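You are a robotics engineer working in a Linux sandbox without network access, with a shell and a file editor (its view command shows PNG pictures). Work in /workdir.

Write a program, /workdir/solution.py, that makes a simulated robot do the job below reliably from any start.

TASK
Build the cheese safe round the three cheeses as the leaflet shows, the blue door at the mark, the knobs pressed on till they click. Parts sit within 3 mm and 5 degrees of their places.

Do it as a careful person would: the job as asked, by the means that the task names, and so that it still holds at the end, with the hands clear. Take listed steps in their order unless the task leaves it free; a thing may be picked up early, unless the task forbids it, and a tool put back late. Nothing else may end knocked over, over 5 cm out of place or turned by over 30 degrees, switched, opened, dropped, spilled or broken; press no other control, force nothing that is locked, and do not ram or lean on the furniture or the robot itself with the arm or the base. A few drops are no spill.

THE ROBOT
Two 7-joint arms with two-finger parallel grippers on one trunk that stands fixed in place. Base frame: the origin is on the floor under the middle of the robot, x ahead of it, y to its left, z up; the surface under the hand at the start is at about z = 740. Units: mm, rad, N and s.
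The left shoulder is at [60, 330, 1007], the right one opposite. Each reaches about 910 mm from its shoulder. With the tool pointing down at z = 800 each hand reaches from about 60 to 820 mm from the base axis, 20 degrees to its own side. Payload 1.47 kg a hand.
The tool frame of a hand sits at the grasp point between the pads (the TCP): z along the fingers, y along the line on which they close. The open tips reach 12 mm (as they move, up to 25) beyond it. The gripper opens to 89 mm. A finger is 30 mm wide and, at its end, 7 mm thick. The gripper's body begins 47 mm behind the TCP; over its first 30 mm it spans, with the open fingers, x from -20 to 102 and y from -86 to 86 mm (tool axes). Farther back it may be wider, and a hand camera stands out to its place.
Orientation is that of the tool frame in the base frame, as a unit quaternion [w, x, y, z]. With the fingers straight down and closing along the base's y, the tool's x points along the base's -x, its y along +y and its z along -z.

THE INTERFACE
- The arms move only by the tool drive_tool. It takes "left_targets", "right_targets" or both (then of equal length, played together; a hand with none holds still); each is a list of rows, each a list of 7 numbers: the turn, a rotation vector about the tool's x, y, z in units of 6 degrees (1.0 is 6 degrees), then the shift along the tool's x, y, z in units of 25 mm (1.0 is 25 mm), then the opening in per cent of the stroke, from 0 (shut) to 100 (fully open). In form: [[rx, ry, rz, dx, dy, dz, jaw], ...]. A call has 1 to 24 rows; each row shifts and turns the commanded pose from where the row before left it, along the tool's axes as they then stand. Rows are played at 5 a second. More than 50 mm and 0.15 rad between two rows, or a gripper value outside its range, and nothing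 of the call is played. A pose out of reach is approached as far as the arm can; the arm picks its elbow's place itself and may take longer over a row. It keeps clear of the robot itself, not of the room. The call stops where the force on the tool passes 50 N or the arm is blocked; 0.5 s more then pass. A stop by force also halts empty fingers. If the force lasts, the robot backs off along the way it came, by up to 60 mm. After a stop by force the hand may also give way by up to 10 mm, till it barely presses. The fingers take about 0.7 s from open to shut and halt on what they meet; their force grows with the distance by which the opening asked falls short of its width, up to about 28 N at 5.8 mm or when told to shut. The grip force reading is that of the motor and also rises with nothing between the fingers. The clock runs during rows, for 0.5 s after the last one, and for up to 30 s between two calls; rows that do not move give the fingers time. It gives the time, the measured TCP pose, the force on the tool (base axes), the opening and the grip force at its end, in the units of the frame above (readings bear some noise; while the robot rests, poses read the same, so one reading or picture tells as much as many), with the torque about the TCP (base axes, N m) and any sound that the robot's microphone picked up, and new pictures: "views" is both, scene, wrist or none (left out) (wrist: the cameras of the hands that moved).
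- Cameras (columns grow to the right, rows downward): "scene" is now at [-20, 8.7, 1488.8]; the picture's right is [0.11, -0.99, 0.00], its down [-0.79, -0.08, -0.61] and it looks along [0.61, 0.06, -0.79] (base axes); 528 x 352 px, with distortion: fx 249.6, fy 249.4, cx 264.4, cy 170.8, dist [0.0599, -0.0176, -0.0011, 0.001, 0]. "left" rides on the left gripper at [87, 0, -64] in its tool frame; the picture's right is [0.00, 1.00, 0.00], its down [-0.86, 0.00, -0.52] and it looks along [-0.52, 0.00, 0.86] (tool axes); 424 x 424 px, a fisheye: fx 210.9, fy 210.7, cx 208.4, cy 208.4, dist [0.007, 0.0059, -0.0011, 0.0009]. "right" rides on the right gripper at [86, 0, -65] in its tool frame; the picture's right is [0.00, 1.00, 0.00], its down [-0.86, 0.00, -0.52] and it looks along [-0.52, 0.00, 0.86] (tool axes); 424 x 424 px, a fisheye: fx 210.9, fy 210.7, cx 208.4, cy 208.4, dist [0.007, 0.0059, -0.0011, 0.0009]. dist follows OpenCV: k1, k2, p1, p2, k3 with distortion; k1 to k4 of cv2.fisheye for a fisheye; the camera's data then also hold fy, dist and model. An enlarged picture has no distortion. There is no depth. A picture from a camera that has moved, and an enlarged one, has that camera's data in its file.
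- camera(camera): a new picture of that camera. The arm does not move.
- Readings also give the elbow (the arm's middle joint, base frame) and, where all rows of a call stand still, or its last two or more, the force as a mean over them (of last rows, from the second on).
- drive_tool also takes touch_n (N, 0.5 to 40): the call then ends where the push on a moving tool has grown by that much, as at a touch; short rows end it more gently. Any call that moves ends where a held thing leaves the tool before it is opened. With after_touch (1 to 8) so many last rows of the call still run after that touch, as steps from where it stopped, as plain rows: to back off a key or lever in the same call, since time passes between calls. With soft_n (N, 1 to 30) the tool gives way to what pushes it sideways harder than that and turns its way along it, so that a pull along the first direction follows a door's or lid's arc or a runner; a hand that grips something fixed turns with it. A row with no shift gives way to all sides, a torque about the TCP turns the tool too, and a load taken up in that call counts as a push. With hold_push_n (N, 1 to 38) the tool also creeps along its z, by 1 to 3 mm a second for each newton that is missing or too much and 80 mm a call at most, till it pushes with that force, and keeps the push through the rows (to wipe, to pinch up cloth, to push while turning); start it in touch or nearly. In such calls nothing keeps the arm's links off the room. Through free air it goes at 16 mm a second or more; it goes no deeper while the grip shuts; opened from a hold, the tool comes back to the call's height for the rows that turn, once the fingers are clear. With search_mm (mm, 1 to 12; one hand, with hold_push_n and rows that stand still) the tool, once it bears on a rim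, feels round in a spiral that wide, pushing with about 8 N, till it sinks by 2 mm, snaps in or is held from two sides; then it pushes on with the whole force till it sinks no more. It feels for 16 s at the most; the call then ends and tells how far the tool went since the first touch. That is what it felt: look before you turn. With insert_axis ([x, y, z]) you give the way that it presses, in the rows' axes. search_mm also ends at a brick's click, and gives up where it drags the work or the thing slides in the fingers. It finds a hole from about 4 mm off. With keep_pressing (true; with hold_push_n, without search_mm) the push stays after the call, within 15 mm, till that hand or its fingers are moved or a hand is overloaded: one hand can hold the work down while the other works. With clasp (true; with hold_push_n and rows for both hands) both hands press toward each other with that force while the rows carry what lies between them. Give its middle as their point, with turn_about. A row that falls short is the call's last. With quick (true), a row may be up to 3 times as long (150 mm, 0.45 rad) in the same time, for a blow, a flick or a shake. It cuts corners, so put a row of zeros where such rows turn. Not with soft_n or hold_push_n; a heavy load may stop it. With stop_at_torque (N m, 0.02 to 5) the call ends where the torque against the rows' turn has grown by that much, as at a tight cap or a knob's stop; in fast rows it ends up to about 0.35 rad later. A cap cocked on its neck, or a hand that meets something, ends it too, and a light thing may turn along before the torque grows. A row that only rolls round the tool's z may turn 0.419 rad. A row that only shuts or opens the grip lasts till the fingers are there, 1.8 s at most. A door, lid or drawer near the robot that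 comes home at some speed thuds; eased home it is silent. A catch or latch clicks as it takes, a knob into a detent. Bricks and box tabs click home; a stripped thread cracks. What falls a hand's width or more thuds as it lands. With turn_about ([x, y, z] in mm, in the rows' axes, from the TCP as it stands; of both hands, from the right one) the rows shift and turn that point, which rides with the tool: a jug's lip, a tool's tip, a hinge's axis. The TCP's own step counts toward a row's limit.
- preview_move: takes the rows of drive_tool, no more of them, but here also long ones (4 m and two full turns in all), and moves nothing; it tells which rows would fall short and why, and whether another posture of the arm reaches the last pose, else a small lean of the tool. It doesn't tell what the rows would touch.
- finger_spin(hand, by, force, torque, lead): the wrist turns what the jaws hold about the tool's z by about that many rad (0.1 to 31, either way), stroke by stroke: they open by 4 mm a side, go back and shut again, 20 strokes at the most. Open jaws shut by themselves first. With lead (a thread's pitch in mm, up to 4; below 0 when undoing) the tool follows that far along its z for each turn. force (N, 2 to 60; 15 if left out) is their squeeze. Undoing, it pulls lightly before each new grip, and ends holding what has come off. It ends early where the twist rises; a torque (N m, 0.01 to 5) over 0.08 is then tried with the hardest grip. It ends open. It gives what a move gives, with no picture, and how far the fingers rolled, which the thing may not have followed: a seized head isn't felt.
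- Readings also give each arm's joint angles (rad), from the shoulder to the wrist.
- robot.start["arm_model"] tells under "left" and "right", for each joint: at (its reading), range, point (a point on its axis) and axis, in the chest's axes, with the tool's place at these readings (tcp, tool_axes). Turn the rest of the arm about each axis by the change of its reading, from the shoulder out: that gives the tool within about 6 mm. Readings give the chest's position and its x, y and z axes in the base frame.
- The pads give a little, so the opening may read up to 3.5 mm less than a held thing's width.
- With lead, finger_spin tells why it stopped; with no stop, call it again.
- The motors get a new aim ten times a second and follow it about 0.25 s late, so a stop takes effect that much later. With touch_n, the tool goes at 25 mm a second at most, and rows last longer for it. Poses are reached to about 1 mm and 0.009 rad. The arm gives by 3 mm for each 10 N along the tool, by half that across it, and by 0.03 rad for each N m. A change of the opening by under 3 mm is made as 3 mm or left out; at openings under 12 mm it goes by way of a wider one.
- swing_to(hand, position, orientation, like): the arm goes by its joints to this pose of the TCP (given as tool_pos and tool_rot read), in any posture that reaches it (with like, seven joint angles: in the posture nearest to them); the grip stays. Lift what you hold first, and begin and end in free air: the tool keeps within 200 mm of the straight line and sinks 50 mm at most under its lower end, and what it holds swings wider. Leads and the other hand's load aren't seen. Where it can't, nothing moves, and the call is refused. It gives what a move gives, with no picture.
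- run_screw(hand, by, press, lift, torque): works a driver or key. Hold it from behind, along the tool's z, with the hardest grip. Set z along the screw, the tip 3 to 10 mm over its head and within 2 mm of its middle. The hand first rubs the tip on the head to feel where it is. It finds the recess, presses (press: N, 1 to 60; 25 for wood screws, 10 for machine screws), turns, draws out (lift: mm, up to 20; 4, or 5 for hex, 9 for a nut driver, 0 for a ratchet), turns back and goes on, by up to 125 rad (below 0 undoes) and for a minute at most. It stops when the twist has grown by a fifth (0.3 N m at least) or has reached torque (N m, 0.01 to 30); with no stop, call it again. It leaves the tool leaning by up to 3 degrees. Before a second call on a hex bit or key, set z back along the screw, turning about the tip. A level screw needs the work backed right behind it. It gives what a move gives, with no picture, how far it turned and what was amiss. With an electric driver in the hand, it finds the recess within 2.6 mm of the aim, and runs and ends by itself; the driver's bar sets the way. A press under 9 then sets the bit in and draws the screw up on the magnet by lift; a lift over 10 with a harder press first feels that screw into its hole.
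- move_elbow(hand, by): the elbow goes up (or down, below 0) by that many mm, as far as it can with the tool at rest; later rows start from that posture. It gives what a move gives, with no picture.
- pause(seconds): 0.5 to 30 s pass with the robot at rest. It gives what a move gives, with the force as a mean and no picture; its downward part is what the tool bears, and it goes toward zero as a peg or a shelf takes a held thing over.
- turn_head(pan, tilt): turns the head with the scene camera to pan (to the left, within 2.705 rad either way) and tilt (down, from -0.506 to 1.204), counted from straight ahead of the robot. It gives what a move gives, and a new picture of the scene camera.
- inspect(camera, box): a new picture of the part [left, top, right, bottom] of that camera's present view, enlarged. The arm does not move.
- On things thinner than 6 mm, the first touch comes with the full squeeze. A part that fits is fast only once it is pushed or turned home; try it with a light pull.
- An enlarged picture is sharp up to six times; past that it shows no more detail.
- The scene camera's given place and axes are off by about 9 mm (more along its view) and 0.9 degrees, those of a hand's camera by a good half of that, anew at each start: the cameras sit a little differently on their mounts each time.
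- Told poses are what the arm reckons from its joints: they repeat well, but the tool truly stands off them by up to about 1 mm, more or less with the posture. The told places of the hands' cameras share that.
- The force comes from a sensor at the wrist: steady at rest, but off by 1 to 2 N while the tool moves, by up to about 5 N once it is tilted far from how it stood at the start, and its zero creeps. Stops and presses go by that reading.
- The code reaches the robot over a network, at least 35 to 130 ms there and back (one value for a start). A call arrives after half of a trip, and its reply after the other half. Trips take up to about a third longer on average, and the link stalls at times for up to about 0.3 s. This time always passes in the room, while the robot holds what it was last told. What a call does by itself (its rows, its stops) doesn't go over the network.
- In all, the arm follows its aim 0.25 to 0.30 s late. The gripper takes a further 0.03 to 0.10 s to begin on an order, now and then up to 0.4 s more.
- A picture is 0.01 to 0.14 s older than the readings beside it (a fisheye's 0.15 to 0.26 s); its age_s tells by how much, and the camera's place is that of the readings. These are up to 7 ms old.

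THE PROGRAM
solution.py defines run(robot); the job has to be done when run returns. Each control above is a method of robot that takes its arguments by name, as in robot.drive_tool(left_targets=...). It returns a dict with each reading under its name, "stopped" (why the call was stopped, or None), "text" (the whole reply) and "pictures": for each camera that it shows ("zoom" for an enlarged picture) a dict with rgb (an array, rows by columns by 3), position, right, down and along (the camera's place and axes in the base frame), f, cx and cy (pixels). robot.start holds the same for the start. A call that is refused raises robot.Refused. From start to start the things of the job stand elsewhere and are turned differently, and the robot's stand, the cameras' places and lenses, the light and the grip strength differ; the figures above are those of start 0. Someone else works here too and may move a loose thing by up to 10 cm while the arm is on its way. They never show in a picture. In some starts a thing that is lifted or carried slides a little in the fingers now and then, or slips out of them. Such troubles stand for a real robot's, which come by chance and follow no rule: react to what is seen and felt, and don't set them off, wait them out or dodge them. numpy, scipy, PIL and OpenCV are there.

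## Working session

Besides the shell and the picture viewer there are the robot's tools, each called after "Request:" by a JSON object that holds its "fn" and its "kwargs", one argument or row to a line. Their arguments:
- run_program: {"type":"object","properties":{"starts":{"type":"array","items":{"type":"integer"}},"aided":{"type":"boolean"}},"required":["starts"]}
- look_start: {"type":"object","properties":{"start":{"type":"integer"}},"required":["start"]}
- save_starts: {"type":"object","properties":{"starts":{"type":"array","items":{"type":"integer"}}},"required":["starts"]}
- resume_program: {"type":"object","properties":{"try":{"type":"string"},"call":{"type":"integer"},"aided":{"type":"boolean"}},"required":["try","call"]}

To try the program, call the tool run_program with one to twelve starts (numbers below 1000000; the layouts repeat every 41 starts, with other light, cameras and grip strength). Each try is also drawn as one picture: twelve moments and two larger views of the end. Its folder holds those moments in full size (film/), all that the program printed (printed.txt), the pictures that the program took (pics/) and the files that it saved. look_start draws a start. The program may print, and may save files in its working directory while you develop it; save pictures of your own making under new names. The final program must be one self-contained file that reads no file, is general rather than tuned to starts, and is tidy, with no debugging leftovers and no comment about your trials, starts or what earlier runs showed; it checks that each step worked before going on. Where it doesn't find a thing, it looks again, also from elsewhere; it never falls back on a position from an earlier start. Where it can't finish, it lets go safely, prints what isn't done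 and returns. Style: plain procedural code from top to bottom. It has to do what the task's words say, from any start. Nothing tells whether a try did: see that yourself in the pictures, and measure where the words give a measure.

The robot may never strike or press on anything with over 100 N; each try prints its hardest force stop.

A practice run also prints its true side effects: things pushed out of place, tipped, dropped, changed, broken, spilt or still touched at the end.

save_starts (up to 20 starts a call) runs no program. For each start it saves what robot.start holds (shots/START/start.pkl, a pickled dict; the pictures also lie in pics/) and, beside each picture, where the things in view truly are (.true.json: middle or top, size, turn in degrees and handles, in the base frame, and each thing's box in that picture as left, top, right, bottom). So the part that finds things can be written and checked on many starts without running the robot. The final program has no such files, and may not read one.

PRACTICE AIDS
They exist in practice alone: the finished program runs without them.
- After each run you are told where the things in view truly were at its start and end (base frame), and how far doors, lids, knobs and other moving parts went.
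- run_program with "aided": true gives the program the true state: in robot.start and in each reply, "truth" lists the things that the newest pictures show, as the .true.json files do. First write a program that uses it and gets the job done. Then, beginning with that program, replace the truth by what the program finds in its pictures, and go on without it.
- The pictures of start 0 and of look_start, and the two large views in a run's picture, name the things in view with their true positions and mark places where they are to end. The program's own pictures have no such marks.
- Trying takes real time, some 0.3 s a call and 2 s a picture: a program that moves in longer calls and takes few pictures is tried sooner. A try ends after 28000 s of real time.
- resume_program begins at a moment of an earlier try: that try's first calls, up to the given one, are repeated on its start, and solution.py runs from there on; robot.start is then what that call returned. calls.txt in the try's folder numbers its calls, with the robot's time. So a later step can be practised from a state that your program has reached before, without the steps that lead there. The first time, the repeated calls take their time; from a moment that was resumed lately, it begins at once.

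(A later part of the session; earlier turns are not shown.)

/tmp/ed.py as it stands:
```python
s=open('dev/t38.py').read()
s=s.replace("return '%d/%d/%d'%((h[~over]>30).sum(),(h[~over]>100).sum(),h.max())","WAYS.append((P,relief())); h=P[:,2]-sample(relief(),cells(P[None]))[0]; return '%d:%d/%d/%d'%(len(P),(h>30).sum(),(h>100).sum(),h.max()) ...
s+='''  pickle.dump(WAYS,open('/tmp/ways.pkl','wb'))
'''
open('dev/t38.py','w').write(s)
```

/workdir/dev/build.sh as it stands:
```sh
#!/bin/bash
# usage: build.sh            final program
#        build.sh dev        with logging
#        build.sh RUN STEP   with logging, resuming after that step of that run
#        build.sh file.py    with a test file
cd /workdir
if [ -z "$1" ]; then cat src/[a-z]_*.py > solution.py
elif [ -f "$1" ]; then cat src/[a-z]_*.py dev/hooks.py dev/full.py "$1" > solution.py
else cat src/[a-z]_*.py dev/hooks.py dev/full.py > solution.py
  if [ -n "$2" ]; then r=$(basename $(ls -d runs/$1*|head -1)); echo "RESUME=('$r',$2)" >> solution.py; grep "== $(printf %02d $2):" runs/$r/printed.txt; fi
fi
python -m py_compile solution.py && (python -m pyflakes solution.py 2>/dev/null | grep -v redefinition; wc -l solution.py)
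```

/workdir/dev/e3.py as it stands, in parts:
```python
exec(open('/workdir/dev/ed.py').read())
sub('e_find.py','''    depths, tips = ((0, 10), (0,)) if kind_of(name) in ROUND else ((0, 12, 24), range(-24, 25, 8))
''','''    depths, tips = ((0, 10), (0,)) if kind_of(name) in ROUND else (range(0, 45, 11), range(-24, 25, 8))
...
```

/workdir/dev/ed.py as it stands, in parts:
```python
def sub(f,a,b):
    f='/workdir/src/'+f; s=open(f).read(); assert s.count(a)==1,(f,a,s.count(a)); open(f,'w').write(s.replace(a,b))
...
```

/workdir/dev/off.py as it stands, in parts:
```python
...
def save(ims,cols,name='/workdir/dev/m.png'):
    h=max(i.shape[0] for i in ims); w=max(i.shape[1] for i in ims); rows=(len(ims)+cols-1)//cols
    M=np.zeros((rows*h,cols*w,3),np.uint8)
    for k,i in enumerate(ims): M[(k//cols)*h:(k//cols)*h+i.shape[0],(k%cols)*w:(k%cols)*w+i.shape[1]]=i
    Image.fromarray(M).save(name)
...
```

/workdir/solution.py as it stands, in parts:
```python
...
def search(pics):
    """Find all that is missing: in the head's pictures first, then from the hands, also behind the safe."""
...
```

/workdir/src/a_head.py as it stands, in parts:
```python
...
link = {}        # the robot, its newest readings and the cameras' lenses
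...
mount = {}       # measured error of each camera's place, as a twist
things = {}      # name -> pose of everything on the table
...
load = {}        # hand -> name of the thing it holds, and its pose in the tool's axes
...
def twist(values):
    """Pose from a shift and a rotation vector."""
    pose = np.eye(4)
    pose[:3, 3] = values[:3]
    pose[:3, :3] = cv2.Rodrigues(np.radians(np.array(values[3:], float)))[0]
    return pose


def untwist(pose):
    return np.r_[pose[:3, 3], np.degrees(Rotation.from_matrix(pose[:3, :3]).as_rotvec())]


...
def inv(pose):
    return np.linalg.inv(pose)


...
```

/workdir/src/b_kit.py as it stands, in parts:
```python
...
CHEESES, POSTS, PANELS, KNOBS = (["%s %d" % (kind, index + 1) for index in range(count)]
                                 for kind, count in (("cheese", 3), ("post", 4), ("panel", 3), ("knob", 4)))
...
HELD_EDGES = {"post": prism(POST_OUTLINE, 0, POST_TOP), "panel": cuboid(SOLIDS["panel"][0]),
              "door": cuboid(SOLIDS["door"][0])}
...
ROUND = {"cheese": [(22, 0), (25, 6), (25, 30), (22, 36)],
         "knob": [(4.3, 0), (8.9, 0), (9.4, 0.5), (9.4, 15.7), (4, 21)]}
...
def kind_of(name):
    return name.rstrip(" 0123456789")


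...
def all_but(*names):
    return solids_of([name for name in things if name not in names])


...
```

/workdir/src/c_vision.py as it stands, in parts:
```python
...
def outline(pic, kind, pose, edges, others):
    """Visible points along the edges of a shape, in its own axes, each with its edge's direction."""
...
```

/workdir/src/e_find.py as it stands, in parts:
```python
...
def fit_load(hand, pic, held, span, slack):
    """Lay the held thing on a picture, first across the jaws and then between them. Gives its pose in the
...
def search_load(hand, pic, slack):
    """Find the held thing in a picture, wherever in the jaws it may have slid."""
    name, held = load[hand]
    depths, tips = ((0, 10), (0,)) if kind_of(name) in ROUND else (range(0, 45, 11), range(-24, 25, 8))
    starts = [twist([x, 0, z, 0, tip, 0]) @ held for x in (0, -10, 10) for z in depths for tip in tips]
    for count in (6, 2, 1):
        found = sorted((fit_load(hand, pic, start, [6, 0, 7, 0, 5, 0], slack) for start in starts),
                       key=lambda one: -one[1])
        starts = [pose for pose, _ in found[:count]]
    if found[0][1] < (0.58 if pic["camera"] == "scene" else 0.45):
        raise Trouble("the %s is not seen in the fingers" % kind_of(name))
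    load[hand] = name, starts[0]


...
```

```bash
cd /workdir && awk '/## step 08/,/## step 09/' runs/057_start157/printed.txt | grep -v "^base\|drive_tool" | grep "fit#\|hand#\|lower\|TROUBLE\|grasp cost" | cut -c1-135 | awk 'NR<=12 || /TROUBLE/ {print; if(/TROUBLE/) f=1; next} f{print}' | head -24; echo; awk '/## step 12/,/## step 13/' runs/057_start198/printed.txt | grep "head#\|TROUBLE\|grasp cost\|dip\|fit#.*post\|lower" | cut -c1-135 | head -30; sed -n '/^def put_post/,/^def post_at/p' solution.py
```

```text
  [211] grasp cost 1.3 left post 3 at [576.21 241.99 764.  ] tilt 0
  [214] fit#193 post rack d[-0.36  0.61 -0.05 -0.   -0.    0.1 ] share 1.00 at [571.29 271.96 739.95] -79.4
  [214] fit#194 post rack d[-0.36  0.61 -0.05 -0.   -0.    0.1 ] share 1.00 at [571.3  271.95 739.95] -79.4
  [214] fit#195 post rack d[ 0.    0.   -0.05  0.   -0.   -0.  ] share 1.00 at [571.3  271.95 739.95] -79.4
  [216] fit#196 post d[0.14 0.11 0.   0.   0.   0.13] share 0.92 at [576.93 242.34 764.  ] -79.3
  [216] grasp cost 1.7 left post 3 at [576.93 242.34 764.  ] tilt 0
  [219] fit#197 post rack d[ 0.23  0.32 -0.13 -0.   -0.01 -0.01] share 1.00 at [571.65 271.79 739.87] -79.4
  [219] fit#198 post rack d[ 0.23  0.32 -0.13 -0.   -0.   -0.01] share 1.00 at [571.65 271.79 739.87] -79.4
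  [219] fit#199 post rack d[-0.    0.   -0.11 -0.   -0.    0.  ] share 1.00 at [571.66 271.79 739.89] -79.4
  [221] fit#200 post d[ 0.16  0.15  0.    0.    0.   -0.08] share 0.94 at [577.33 242.16 764.  ] -79.5
  [228] hand#201 post 3 slid [-1.05 -0.64  0.49 -0.51  0.68 -0.07] merit 0.92 
  [230] fit#202 base d[ 1.69  1.77  0.07 -0.01  0.01 -0.32] share 0.94 at [599.98   9.15 740.07] -90.6
!! [280] t=499.4 TROUBLE ('the post does not go into its place',) in set_in < put_post < install < persist < persist < build
  [283] hand#213 post 3 slid [ 5.89 -0.34  2.35  0.29 19.54 -0.22] merit 0.68 
  [285] fit#214 base d[-0.57 -0.49  0.06 -0.   -0.    0.25] share 0.83 at [599.49   9.72 740.06] -90.3
  [285] fit#215 base d[-0.68 -0.5   0.06 -0.   -0.    0.31] share 0.81 at [599.49   9.83 740.06] -90.3
  [285] fit#216 base d[ 0.02 -0.    0.06 -0.   -0.   -0.01] share 0.81 at [599.49   9.81 740.06] -90.3
  [285] fit#217 base d[-1.96 -0.55  0.05 -0.   -0.    0.19] share 0.45 at [599.45   0.11 740.05] -90.4
  [285] fit#218 base d[-0.2  -0.    0.05 -0.   -0.    0.01] share 0.45 at [599.45   0.31 740.05] -90.4
  [285] fit#219 base d[10.21 -0.39  0.05 -0.    0.    0.37] share 0.78 at [599.48   9.94 740.05] -90.2
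  [285] fit#220 base d[ 0.11  0.    0.07 -0.   -0.   -0.06] share 0.81 at [599.48   9.83 740.07] -90.3
  [285] fit#221 base d[-2.32  2.36  0.05 -0.   -0.    1.3 ] share 0.58 at [591.36  11.44 740.05] -89.3
  [285] fit#222 base d[ 0.17  0.07  0.05 -0.   -0.   -0.1 ] share 0.56 at [591.43  11.27 740.05] -89.4
  [285] fit#223 base d[-2.82  2.57 -0.    0.   -0.    1.21] share 0.30 at [591.58   0.94 740.  ] -89.4

  [383] grasp cost 17.8 left panel 3 at [778.16 289.72 746.  ] tilt 0
  [395] head#298 panel 3 slid [-0.27  0.05  0.12 -0.06  0.14 -0.26] merit 0.97 
  [400] fit#303 post d[-0.44  0.18  0.    0.   -0.    0.65] share 0.89 at [680.52  89.75 770.  ] -179.3
  [400] fit#304 post d[0.24 0.48 0.   0.   0.   0.57] share 0.81 at [520.63  88.41 770.  ] -89.5
  [415] dip t=647.7 ['left', 10.0] -> True pos [ 637.1   88.8 1026.4] F [ 0.  -0.7 -1.1] w 6.0 g 26.5 
  [427] dip t=656.9 ['left', 10.0] -> False pos [ 636.9   89.5 1023.8] F [ 0.   0.  -0.6] w 6.0 g 27.1 
  [440] dip t=668.5 ['left', 10.0] -> False pos [ 635.    88.9 1023.2] F [-0.1 -0.5 -0.6] w 6.0 g 27.0 
  [451] dip t=677.0 ['left', 10.0] -> False pos [ 636.2   87.6 1023.1] F [ 0.3 -0.5 -0.8] w 6.0 g 26.9 
  [469] dip t=691.0 ['left', 10.0] -> False pos [ 635.3   90.9 1024.2] F [-0.1 -0.5 -0.4] w 6.0 g 27.4 
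  [479] dip t=698.7 ['left', 10.0] -> False pos [ 635.4   87.6 1024. ] F [ 0.1 -0.5 -1.1] w 6.0 g 27.1 
  [493] dip t=709.6 ['left', 10.0] -> False pos [ 636.1   90.2 1023.6] F [ 0.1 -0.5 -1.1] w 6.0 g 26.9 
  [508] dip t=721.2 ['left', 10.0] -> False pos [ 634.1   90.1 1022.6] F [-0.4 -0.2 -1.1] w 6.0 g 27.5 
!! [508] t=721.2 TROUBLE ('the second corner does not find its groove',) in thread < slide_home < put_panel < install < persist < persi
  [511] head#312 panel 3 slid [-1.8   0.5   2.31  0.23  4.69 -0.79] merit 0.93 
  [516] fit#317 post d[ 0.09 -0.03  0.   -0.    0.   -0.06] share 0.85 at [680.67  90.07 770.  ] -179.4
  [516] fit#318 post d[-0.05 -0.46  0.    0.    0.    0.19] share 0.85 at [520.4   88.75 770.  ] -89.3
  [531] dip t=749.1 ['left', 10.0] -> True pos [ 640.7   88.9 1027.6] F [-0.1 -0.1 -0.7] w 6.0 g 27.3 
  [546] dip t=761.2 ['left', 10.0] -> True pos [ 637.9   89.9 1017.9] F [-0.1 -0.4 -0.5] w 6.0 g 26.7 
  [549] lower t=770.2 ['left', 12.0] -> -1.3 pos [649.8  88.7 894.2] F [-0.8  0.6 -0.4] w 6.0 g 27.0 
def put_post(hand, place):
    place = bring(hand, place)
    sight(hand, "base", place, lattice([-40, 90], [-40, 90], [0]))
    goal = things["base"] @ place
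    name = set_in(hand, goal, TENON + 4, 8.0, (0, 0, -TENON))
    if not locate(hand, name) or apart(things[name], goal) > 3:
        raise Trouble("the post does not stand in its socket")


def post_at(pose):
```

```bash
cd /workdir && awk '/\[228\]/,/\[310\]/' runs/057_start157/printed.txt | grep "hand#\|lower\|settle" | sed 's/F \[.*g [0-9.]* //' | cut -c1-120 | head -34; python - <<'E'
from PIL import Image
L=[201,203,204,208,212,213]
m=Image.new('RGB',(3*400,2*400))
for k,n in enumerate(L):
    m.paste(Image.open(f'runs/057_start157/fit{n:03d}.jpg').resize((400,400),Image.LANCZOS),((k%3)*400,(k//3)*400))
m.save('dev/m.png')
E
```

```text
  [228] hand#201 post 3 slid [-1.05 -0.64  0.49 -0.51  0.68 -0.07] merit 0.92 
  [233] settle t=400.3 ['left'] ->  pos [517.8 -69.8 900. ] miss [ 0.53  0.13 -0.83] rot [-0.09  0.12 -0.13]
  [234] lower t=401.8 ['left', 8.0] -> 13.03 pos [518.4 -69.8 892.2] 
  [237] hand#205 post 3 slid [ 0.21 -0.14 -0.41 -0.04  0.72 -0.18] merit 0.86 
  [238] settle t=413.3 ['left'] ->  pos [518.5 -70.  899.1] miss [-0.14  0.36 -0.34] rot [-0.05  0.03  0.05]
  [239] lower t=414.8 ['left', 8.0] -> 15.14 pos [518.7 -70.1 893.9] 
  [242] hand#206 post 3 slid [ 0.1  -0.06 -0.43 -0.24  0.46 -0.3 ] merit 0.85 
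  [243] settle t=426.0 ['left'] ->  pos [521.6 -69.8 898.9] miss [-0.43 -0.34 -0.56] rot [ 0.2   0.03 -0.1 ]
  [244] lower t=427.5 ['left', 8.0] -> 15.66 pos [521.6 -70.2 894. ] 
  [247] hand#207 post 3 slid [-0.3   0.33  0.11 -0.12  0.48  0.  ] merit 0.90 
  [248] settle t=438.9 ['left'] ->  pos [516.6 -67.7 898.4] miss [ 0.28 -0.41  0.04] rot [ 0.21  0.05 -0.11]
  [249] lower t=440.4 ['left', 8.0] -> 15.67 pos [517.1 -68.1 894.1] 
  [252] hand#208 post 3 slid [-0.6  -0.39  0.16 -0.01  0.9   0.08] merit 0.91 
  [254] settle t=452.2 ['left'] ->  pos [516.7 -72.4 898.3] miss [-0.26 -0.27  0.27] rot [ 0.34  0.14 -0.07]
  [255] lower t=453.4 ['left', 8.0] -> 15.63 pos [516.8 -73.  894.2] 
  [258] hand#209 post 3 slid [-1.24  0.05  0.31  0.19 -0.37  0.31] merit 0.89 
  [265] settle t=469.8 ['left'] ->  pos [517.7 -67.  899.5] miss [-0.57  0.36 -0.7 ] rot [-0.3  -0.22  0.06]
  [266] lower t=471.3 ['left', 8.0] -> 15.2 pos [518.2 -67.2 894. ] 
  [269] hand#210 post 3 slid [ 0.36  0.06 -0.45  0.04  0.66 -0.02] merit 0.89 
  [270] settle t=482.6 ['left'] ->  pos [513.3 -69.5 897.7] miss [ 0.34 -0.42  0.68] rot [ 0.12 -0.14  0.08]
  [271] lower t=484.2 ['left', 8.0] -> 15.32 pos [514.2 -70.1 893.7] 
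  [274] hand#211 post 3 slid [ 0.3   0.06 -0.33  0.    1.44  0.26] merit 0.90 
  [276] settle t=495.9 ['left'] ->  pos [519.3 -72.4 898.7] miss [-0.19 -0.03 -0.61] rot [ 0.14  0.38 -0.18]
  [277] lower t=497.4 ['left', 8.0] -> 15.61 pos [519.5 -72.4 893.7] 
  [280] hand#212 post 3 slid [-1.31 -0.37 -0.07  0.01  0.4  -0.04] merit 0.84 
  [283] hand#213 post 3 slid [ 5.89 -0.34  2.35  0.29 19.54 -0.22] merit 0.68 
  [289] settle t=523.8 ['left'] ->  pos [519.5 -69.4 902.8] miss [ 0.58  0.59 -0.32] rot [-0.02  0.08  0.18]
  [290] lower t=525.9 ['left', 8.0] -> 4.71 pos [519.  -70.2 887.2] 
  [293] hand#233 post 3 slid [ -4.85   0.59  -3.78  -0.32 -19.86   0.06] merit 0.86 
  [295] settle t=538.5 ['left'] ->  pos [514.8 -70.1 897.9] miss [-0.16  0.42  0.39] rot [ 0.11 -0.34  0.11]
  [296] lower t=540.9 ['left', 8.0] -> -0.76 pos [516.2 -70.1 877.5] 
  [312] hand#255 post 2 slid [-0.57 -0.44  0.29  0.02  0.77  0.39] merit 0.91 
  [317] settle t=576.5 ['left'] ->  pos [517.4  89.8 898.9] miss [0.43 0.27 0.89] rot [ 0.27 -0.2   0.09]
  [318] lower t=578.0 ['left', 8.0] -> 15.31 pos [518.   89.4 895.1] 
```

View /workdir/dev/m.png

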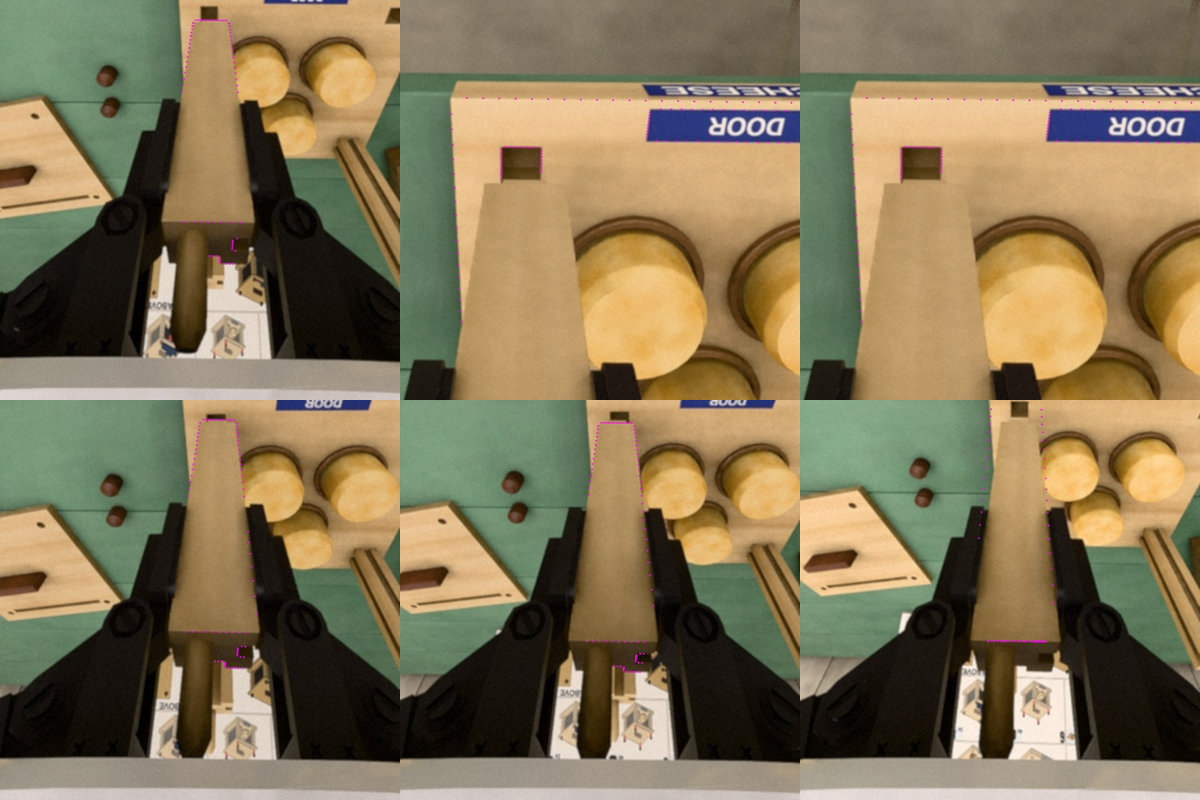

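```bash
cd /workdir && python - <<'E'
import glob,re,collections
import numpy as np
C=collections.Counter(); big=[]
for f in sorted(glob.glob('runs/0[45][0-9]_*/printed.txt')):
    if not re.search(r'runs/(044|049|050|056|057|058)',f): continue
    t=open(f).read(); row=[]
    for blk in t.split('## step')[1:]:
        if 'install post' in blk.split('\n')[0]:
            n=len(re.findall(r'\] lower t=',blk)); C[n]+=1; row.append(n)
            for m in re.finditer(r'hand#(\d+) post \d slid \[(.*?)\] merit (\S+)',blk):
                v=np.array(m.group(2).split(),float)
                if abs(v[4])>4 or float(m.group(3))<0.75: big.append((f[5:17],m.group(1),v.round(1).tolist(),m.group(3)))
    if row and max(row)>2: print(f[5:17],row)
print(sorted(C.items()))
for b in big: print(b)
E
sed -n '/^def calibrate/,/^def register_head/p' solution.py; sed -n '/^def adjust/,/^def corners_of/p' solution.py; grep -n -i "mount\|calib" runs/057_start157/printed.txt | cut -c1-170 | head; grep -n "_adj\|adjust" dev/hooks.py | cut -c1-200
```

```text
057_start157 [1, 1, 10, 2]
058_start198 [1, 1, 7, 1]
[(0, 1), (1, 257), (2, 12), (7, 1), (10, 1)]
('044_start20/', '197', [-1.3, -0.3, 1.0, 0.3, 0.2, 0.0], '0.67')
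('044_start26/', '244', [6.2, 0.6, 2.4, -0.0, -2.1, 0.2], '0.63')
('044_start30/', '244', [-1.3, -1.2, 0.7, -0.2, 0.2, 0.3], '0.66')
('049_start36/', '163', [1.4, -0.0, 0.2, 0.2, 0.2, 0.0], '0.65')
('049_start36/', '192', [2.9, -1.2, -2.8, 0.0, -1.4, 0.2], '0.70')
('049_start40/', '137', [-1.2, -0.3, 10.5, -0.2, 31.0, 0.2], '0.70')
('049_start40/', '141', [6.8, 1.9, -7.9, 0.2, -30.8, -0.2], '0.70')
('056_start122', '137', [-2.2, -0.3, 0.4, 0.4, 0.2, 0.3], '0.67')
('057_start157', '213', [5.9, -0.3, 2.4, 0.3, 19.5, -0.2], '0.68')
('057_start157', '233', [-4.8, 0.6, -3.8, -0.3, -19.9, 0.1], '0.86')
('058_start18/', '137', [-0.6, -1.4, 2.6, -0.2, -0.0, -0.1], '0.71')
def calibrate(hand):
    """Look at the base from four sides to learn how the hand's camera sits."""
    pics, poses = [], []
    for turn, aside in ((-85, 0), (-25, 70), (25, -70), (85, 0)):
        facing = heading(hand, grip(*things["base"][:3, 3]))
        view = frame(*things["base"][:2, 3], 0, facing) @ grip(-10, aside, TABLE + 245, turn)
        travel(hand, within_reach(hand, view, 15))
        pic = look(hand, corners_of(solids_of(["base"]), 20))
        x, y = things["base"][:2, 3]
        (_, pose), = spot([pic], PATCHES["base"], (x - 130, x + 130, y - 130, y + 130), TURNS)
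        pose, share = fit_base([pic], pose, 22, all_but("base"))
        if share < 0.7:
            raise Trouble("the %s camera does not see the base" % hand)
        if apart(pose, things["base"]) > 20:
            relocate("base", upright(pose, TABLE))
        pics.append(pic)
        poses.append(pose)
    relocate("base", upright(poses[-1], TABLE))
    if not adjust(hand, pics, poses, (5.0, 0.35, 0.5), False):
        mount[hand] = np.zeros(6)
        raise Trouble("the views of the base do not agree")


def register_head(pics):
def adjust(camera, pics, poses, spread, base_known):
    """Find the error of a camera's place, and with it the base's place, from the base's edges in its pictures.
    `spread` is what the camera's shift, its turn and the arm's own error in each view may amount to."""
    scale = np.r_[np.repeat(spread[:2], 3), np.full(3, 0.01 if base_known else 1e3), np.full(3 * len(pics), spread[2])]
    matches = [edge_matches(pic, pose, *outline(pic, "base", pose, EDGES["base"], []), 2, True)
               for pic, pose in zip(pics, poses)]

    def misses(values):
        base = things["base"] @ frame(values[6], values[7], 0, values[8])
        eyes = [frame(*error) @ pic["told"] @ twist(values[:6]) for pic, error in zip(pics, values[9:].reshape(-1, 3))]
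        pixels = np.concatenate([((project(pic, eye, apply(base, points)) - found) * normals).sum(1)
                                 for pic, eye, (points, found, normals) in zip(pics, eyes, matches)])
        return np.r_[pixels / (1 + (pixels / 0.5) ** 2) ** 0.25, values / scale]

    solved = least_squares(misses, np.r_[mount[camera], np.zeros(len(scale) - 6)], x_scale="jac")
    mount[camera] = solved.x[:6]
    relocate("base", things["base"] @ frame(solved.x[6], solved.x[7], 0, solved.x[8]))
    return max(np.median(np.abs(solved.fun)) / 0.6, np.abs(solved.x[9:]).max() / 2.5) < 1


def corners_of(solids, margin):
47:trace('adjust',lambda c,*a:f"{mount[c]} {things['base'][:2,3]} {yaw_of(things['base']):.2f}")
```

```bash
cd /workdir && awk '/## step 05/,/## step 06/' runs/058_start198/printed.txt | grep "hand#\|lower\|settle\|base d\|grasp cost" | sed 's/F \[.*g [0-9.]* //' | cut -c1-112 | grep -v settle| head -24; grep -h "adjust" runs/057_start157/printed.txt runs/058_start198/printed.txt runs/057_start198/printed.txt runs/056_start116/printed.txt| cut -c1-50,90-260
cat > dev/t53.py <<'E'
exec(open('/workdir/dev/off.py').read())
def setup(f):
    pic,hand,name,before,T,th,m=pickle.load(open(f,'rb')); mount.update(m); things.clear(); things.update(th); load.clear(); load[hand]=name,before
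    pic=dict(pic,soft=cv2.GaussianBlur(np.asarray(pic["rgb"], np.float32), (0, 0), 0.7))
    link['now']={hand+'_tool_pos':T[:3,3],hand+'_tool_rot':np.roll(Rotation.from_matrix(T[:3,:3]).as_quat(),1)}
    return pic,hand,name,before,T
if __name__=='__main__':
  for d,n in (('049_start40',137),('049_start40',141),('057_start157',213),('057_start157',201),('056_start122',137),('044_start26',244)):
    pic,hand,name,before,T=setup(f'runs/{d}/held{n:03d}.pkl'); out=[]
    n0=len(outline(pic,'post',T@before,HELD_EDGES['post'],all_but())[0])
    for tip in (0,8,16,24,-16,-32):
        p=twist([0,0,0,0,tip,0])@before
        for _ in range(3): p,m=fit_load(hand,pic,p,[6,0,7,0,5,0],[2,1,2,0.5,2,0.7])
        u=untwist(p@inv(before)); out.append(f"{u[4]:.0f}:{m:.2f}/{len(outline(pic,'post',T@p,HELD_EDGES['post'],all_but())[0])}")
    print(d,n,n0,*out)
E
python dev/t53.py
```

```text
  [187] grasp cost 2.3 left post 3 at [577.65 243.04 764.  ] tilt 0
  [193] grasp cost 1.7 left post 3 at [577.64 242.66 764.  ] tilt 0
  [205] hand#187 post 3 slid [-0.89  0.54  2.65 -0.03  1.15 -0.17] merit 0.86 
  [207] fit#188 base d[-0.65  0.28 -0.07  0.01 -0.   -0.04] share 0.99 at [600.33 -10.7  739.93] 0.2
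  [207] fit#189 base d[-0.64  0.28 -0.08  0.01 -0.   -0.04] share 0.99 at [600.34 -10.7  739.92] 0.2
  [207] fit#190 base d[ 0.   -0.   -0.08  0.01 -0.   -0.  ] share 0.99 at [600.34 -10.7  739.92] 0.2
  [209] lower t=356.9 ['left', 8.0] -> 15.38 pos [519.5 -92.2 897.5] 
  [212] hand#191 post 3 slid [-0.29 -0.38 -0.42 -0.33  0.11 -0.06] merit 0.91 
  [216] lower t=370.8 ['left', 8.0] -> 15.42 pos [518.9 -92.2 897.1] 
  [219] hand#192 post 3 slid [-0.38 -0.04 -0.21 -0.1   0.61 -0.45] merit 0.85 
  [223] lower t=384.7 ['left', 8.0] -> 15.73 pos [522.8 -90.5 897.2] 
  [226] hand#193 post 3 slid [ 0.55  0.38 -0.4  -0.17  0.65 -0.12] merit 0.83 
  [228] lower t=397.5 ['left', 8.0] -> 15.8 pos [517.9 -89.5 896.9] 
  [231] hand#194 post 3 slid [-2.03  0.21  0.57  0.33 -0.13  0.  ] merit 0.89 
  [234] lower t=410.7 ['left', 8.0] -> 15.44 pos [515.2 -94.2 897. ] 
  [237] hand#195 post 3 slid [-0.5   0.2   0.38  0.07  2.22  0.03] merit 0.84 
  [239] lower t=423.0 ['left', 8.0] -> 14.68 pos [517.9 -89.7 896.6] 
  [242] hand#196 post 3 slid [ 1.55 -0.8  -1.52 -0.23  0.09 -0.02] merit 0.82 
  [244] lower t=436.0 ['left', 8.0] -> -0.02 pos [516.8 -91.2 880.5] 
  [21] adjust t=37.4 ['right', 0.0] -> True pos [68 g 0.0 [ 6.43  2.86 -0.66 -0.04 -0.3  -0.09] [781.14  -3.05] -77.14
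  [21] adjust t=37.4 ['scene', 1.0] -> True [ -7.3781.14  -3.05] -77.14
  [21] adjust t=37.4 ['scene', 1.0] -> True [ -7.2781.14  -3.05] -77.14
  [165] adjust t=280.3 ['left', 0.0] -> True pos [ 42.4 g 0.0 [-0.31 -0.97  8.28  0.04 -0.01 -0.59] [598.84  10.07] -90.23
  [21] adjust t=35.2 ['right', 0.0] -> True pos [688.8 g 0.0 [ 2.22  1.27  3.94 -0.22 -0.02  0.09] [779.98  -1.99] -76.99
  [21] adjust t=35.2 ['scene', 1.0] -> True [ 1.69  -1.99] -76.99
  [21] adjust t=35.2 ['scene', 1.0] -> True [ 1.7   -1.99] -76.99
  [133] adjust t=227.2 ['left', 0.0] -> True pos [ 41.7 g 0.0 [-7.92 -6.18 -3.38 -0.    0.26  0.37] [600.76 -10.7 ] 0.24
  [21] adjust t=35.9 ['right', 0.0] -> True pos [688.8 g 0.0 [ 2.29  1.33  3.96 -0.21 -0.02  0.07] [780.01  -2.04] -76.98
  [21] adjust t=35.9 ['scene', 1.0] -> True [ 1.82  -2.04] -76.98
  [21] adjust t=35.9 ['scene', 1.0] -> True [ 1.83  -2.04] -76.98
  [176] adjust t=285.0 ['left', 0.0] -> True pos [ 42.3 g 0.1 [-7.78 -6.16 -3.29 -0.01  0.24  0.42] [600.74   9.67] -89.72
  [21] adjust t=38.3 ['right', 0.0] -> True pos [688.8 g 0.0 [ 8.89 -1.28 -3.59 -0.34 -0.13  0.06] [780.82  -2.38] -76.93
  [21] adjust t=38.3 ['scene', 1.0] -> True [ 4.32  -2.38] -76.93
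  [21] adjust t=38.3 ['scene', 1.0] -> True [ 4.28  -2.38] -76.93
  [211] adjust t=354.5 ['left', 0.0] -> True pos [.5 g 0.1 [ 4.76 -1.77 -6.83  0.11 -0.01 -0.2 ] [596.85   7.81] -0.15
049_start40 137 87 3:0.55/88 3:0.55/88 14:0.32/75 31:0.70/88 -2:0.53/106 -20:0.08/124
049_start40 141 97 -0:0.66/122 7:0.39/70 19:0.48/53 32:0.42/49 -14:0.30/88 -31:0.75/82
057_start157 213 85 1:0.68/84 1:0.75/78 20:0.71/80 27:0.41/33 0:0.80/77 -31:0.22/102
057_start157 201 80 1:0.89/74 1:0.92/74 10:0.38/86 27:0.66/83 1:0.92/74 -17:0.13/118
056_start122 137 74 0:0.95/75 7:0.50/77 16:0.38/79 23:0.63/91 -3:0.51/112 -21:0.17/83
044_start26 244 93 1:0.42/116 5:0.51/91 18:0.42/73 25:0.31/66 -14:0.31/107 -29:0.37/96
```

```bash
cd /workdir && python - <<'E'
exec(open('dev/ed.py').read())
sub('e_find.py','''    depths, tips = ((0, 10), (0,)) if kind_of(name) in ROUND else (range(0, 45, 11), range(-24, 25, 8))
''','''    most = 8 if name in POSTS else 24   # a post that is tipped far would look much like an upright one
    depths, tips = ((0, 10), (0,)) if kind_of(name) in ROUND else (range(0, 45, 11), range(-most, most + 1, 8))
''')
E
cat > dev/t54.py <<'E'
exec(open('/workdir/dev/t53.py').read().split("if __name__")[0])
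import re
cases=[]
for f in sorted(glob.glob('/workdir/runs/0[45][0-9]_*/printed.txt')):
    if not re.search(r'runs/(044|046|048|049|050|056|057|058)',f): continue
    for m in re.finditer(r'hand#(\d+) post \d slid \[(.*?)\] merit (\S+)',open(f).read()):
        v=np.array(m.group(2).split(),float)
        if abs(v[4])>3 or float(m.group(3))<0.72 or abs(v[2])>6: cases.append((f[:-11],int(m.group(1)),v,m.group(3)))
print(len(cases))
for d,n,v,me in cases:
    try: pic,hand,name,before,T=setup(f'{d}held{n:03d}.pkl')
    except Exception as e: continue
    try: search_load(hand,pic,[2,1,2,0.5,2,0.7]); u=untwist(load[hand][1]@inv(before))[[0,2,4]].round(1)
    except Trouble: u='not seen'
    print(d[-14:],n,v[[0,2,4]].round(1),me,'->',u)
E
timeout 550 python dev/t54.py
```

```text
19
s/044_start20/ 197 [-1.3  1.   0.2] 0.67 -> [-1.3  1.   0.2]
s/044_start26/ 244 [ 6.2  2.4 -2.1] 0.63 -> [ 6.2  2.3 -2.1]
s/044_start26/ 248 [-3.8 -8.7 -1.8] 0.92 -> [-3.8 -8.7 -1.8]
s/044_start30/ 244 [-1.3  0.7  0.2] 0.66 -> [-1.2  0.6  0.2]
s/048_start45/ 254 [ 1.4 17.2 -0.2] 0.94 -> [ 1.4 17.2 -0.2]
s/049_start35/ 336 [ 0.3 17.1 -0.4] 0.92 -> [ 0.3 17.1 -0.4]
s/049_start36/ 163 [1.4 0.2 0.2] 0.65 -> [1.4 0.2 0.2]
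s/049_start36/ 192 [ 2.9 -2.8 -1.4] 0.70 -> [ 2.9 -2.8 -1.4]
s/049_start40/ 137 [-1.2 10.5 31. ] 0.70 -> [-0.5  0.3  0.3]
s/049_start40/ 141 [  6.8  -7.9 -30.8] 0.70 -> [-2.3  2.1 -0. ]
s/049_start50/ 200 [-10.   21.4   0. ] 0.90 -> [-10.   21.4   0. ]
s/049_start50/ 249 [-8.6 31.9  2. ] 0.85 -> [-8.7 31.9  2. ]
/056_start122/ 137 [-2.2  0.4  0.2] 0.67 -> [-2.2  0.4  0.2]
/057_start132/ 228 [ 1.2 24.3  0.2] 0.87 -> [ 1.2 24.3  0.2]
/057_start157/ 213 [ 5.9  2.4 19.5] 0.68 -> [ 3.  -0.7  0.7]
/057_start157/ 233 [ -4.8  -3.8 -19.9] 0.86 -> [-2.7  1.2  0. ]
/057_start201/ 180 [-1.2 18.4  1.4] 0.88 -> [-1.2 18.5  1.4]
s/058_start16/ 260 [-1.9 19.3  0. ] 0.90 -> [-1.9 19.3  0.1]
s/058_start18/ 137 [-0.6  2.6 -0. ] 0.71 -> [-0.6  2.6 -0. ]
```

```bash
cd /workdir && dev/build.sh && awk 'length>120' solution.py | wc -l && diff dev/solution_054.py solution.py; cp solution.py dev/solution_059.py; cp -r src dev/src_059
```

```text
2010 solution.py
0
163c163
< ROOF_TOP, HANDLE_TOP, CHEESE_TOP, KNOB_TOP = 10.0, 34.0, 36.0, 21.0
---
> ROOF_TOP, HANDLE_TOP, HALF_HANDLE, CHEESE_TOP, KNOB_TOP = 10.0, 34.0, 35.0, 36.0, 21.0
183c183
<     "roof": [box(-105, 105, -105, 105, 0, ROOF_TOP), box(-35, 35, -7, 7, ROOF_TOP, HANDLE_TOP)],
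---
>     "roof": [box(-105, 105, -105, 105, 0, ROOF_TOP), box(-HALF_HANDLE, HALF_HANDLE, -7, 7, ROOF_TOP, HANDLE_TOP)],
1148c1148,1149
<     depths, tips = ((0, 10), (0,)) if kind_of(name) in ROUND else (range(0, 45, 11), range(-24, 25, 8))
---
>     most = 8 if name in POSTS else 24   # a post that is tipped far would look much like an upright one
>     depths, tips = ((0, 10), (0,)) if kind_of(name) in ROUND else (range(0, 45, 11), range(-most, most + 1, 8))
1202a1204,1205
> # What is too far off to be taken by the faces of its handle is taken by the handle's ends, with these first figures.
> BY_ENDS = {"door": (2 * HALF_BLOCK, 70, 36), "roof": (2 * HALF_HANDLE, 88, 40)}
1215c1218,1220
<     "roof": [(abs(tilt) / 6, pinch(ROOF_TOP + 1.5, 14, yaw, tilt)) for yaw in (0, 180) for tilt in (0, 10, -10, 20)],
---
>     "roof": [(abs(tilt) / 6, pinch(ROOF_TOP + 1.5, 14, yaw, tilt)) for yaw in (0, 180) for tilt in (0, 10, -10, 20)]
>     + [(16 + abs(tilt) / 8, pinch(ROOF_TOP + 1.5, 2 * HALF_HANDLE, yaw, tilt))
>        for yaw in (90, 270) for tilt in (0, 12, -12, 24)],
1256c1261
<     return kind == "door" and abs(grasp[0, 1]) > 0.7
---
>     return kind in BY_ENDS and abs(grasp[0, 1]) > 0.7
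1260,1261c1265
<     """A door that stands too far off to be taken by its faces is taken by the ends of its block, with wider jaws."""
<     return (2 * HALF_BLOCK, 70, 36) + HANDLING[kind][3:] if by_ends(kind, grasp) else HANDLING[kind]
---
>     return BY_ENDS[kind] + HANDLING[kind][3:] if by_ends(kind, grasp) else HANDLING[kind]
1842a1847,1850
>     grasp = inv(load[hand][1])
>     if not edge_on(hand):   # drawn back from the camera, the door does not hide the slot
>         back = frame(y=-24 * np.sign(grasp[1, 0]), z=HANDLING["door"][4])
>         drive(hand, [within_reach(hand, things["base"] @ place @ back @ grasp)], 20.0)
1845c1853
<     drive(hand, [raised(slot, 12) @ inv(load[hand][1])], 20.0)
---
>     drive(hand, [within_reach(hand, raised(slot, 28) @ grasp, 4.0), raised(slot, 12) @ grasp], 20.0)
```

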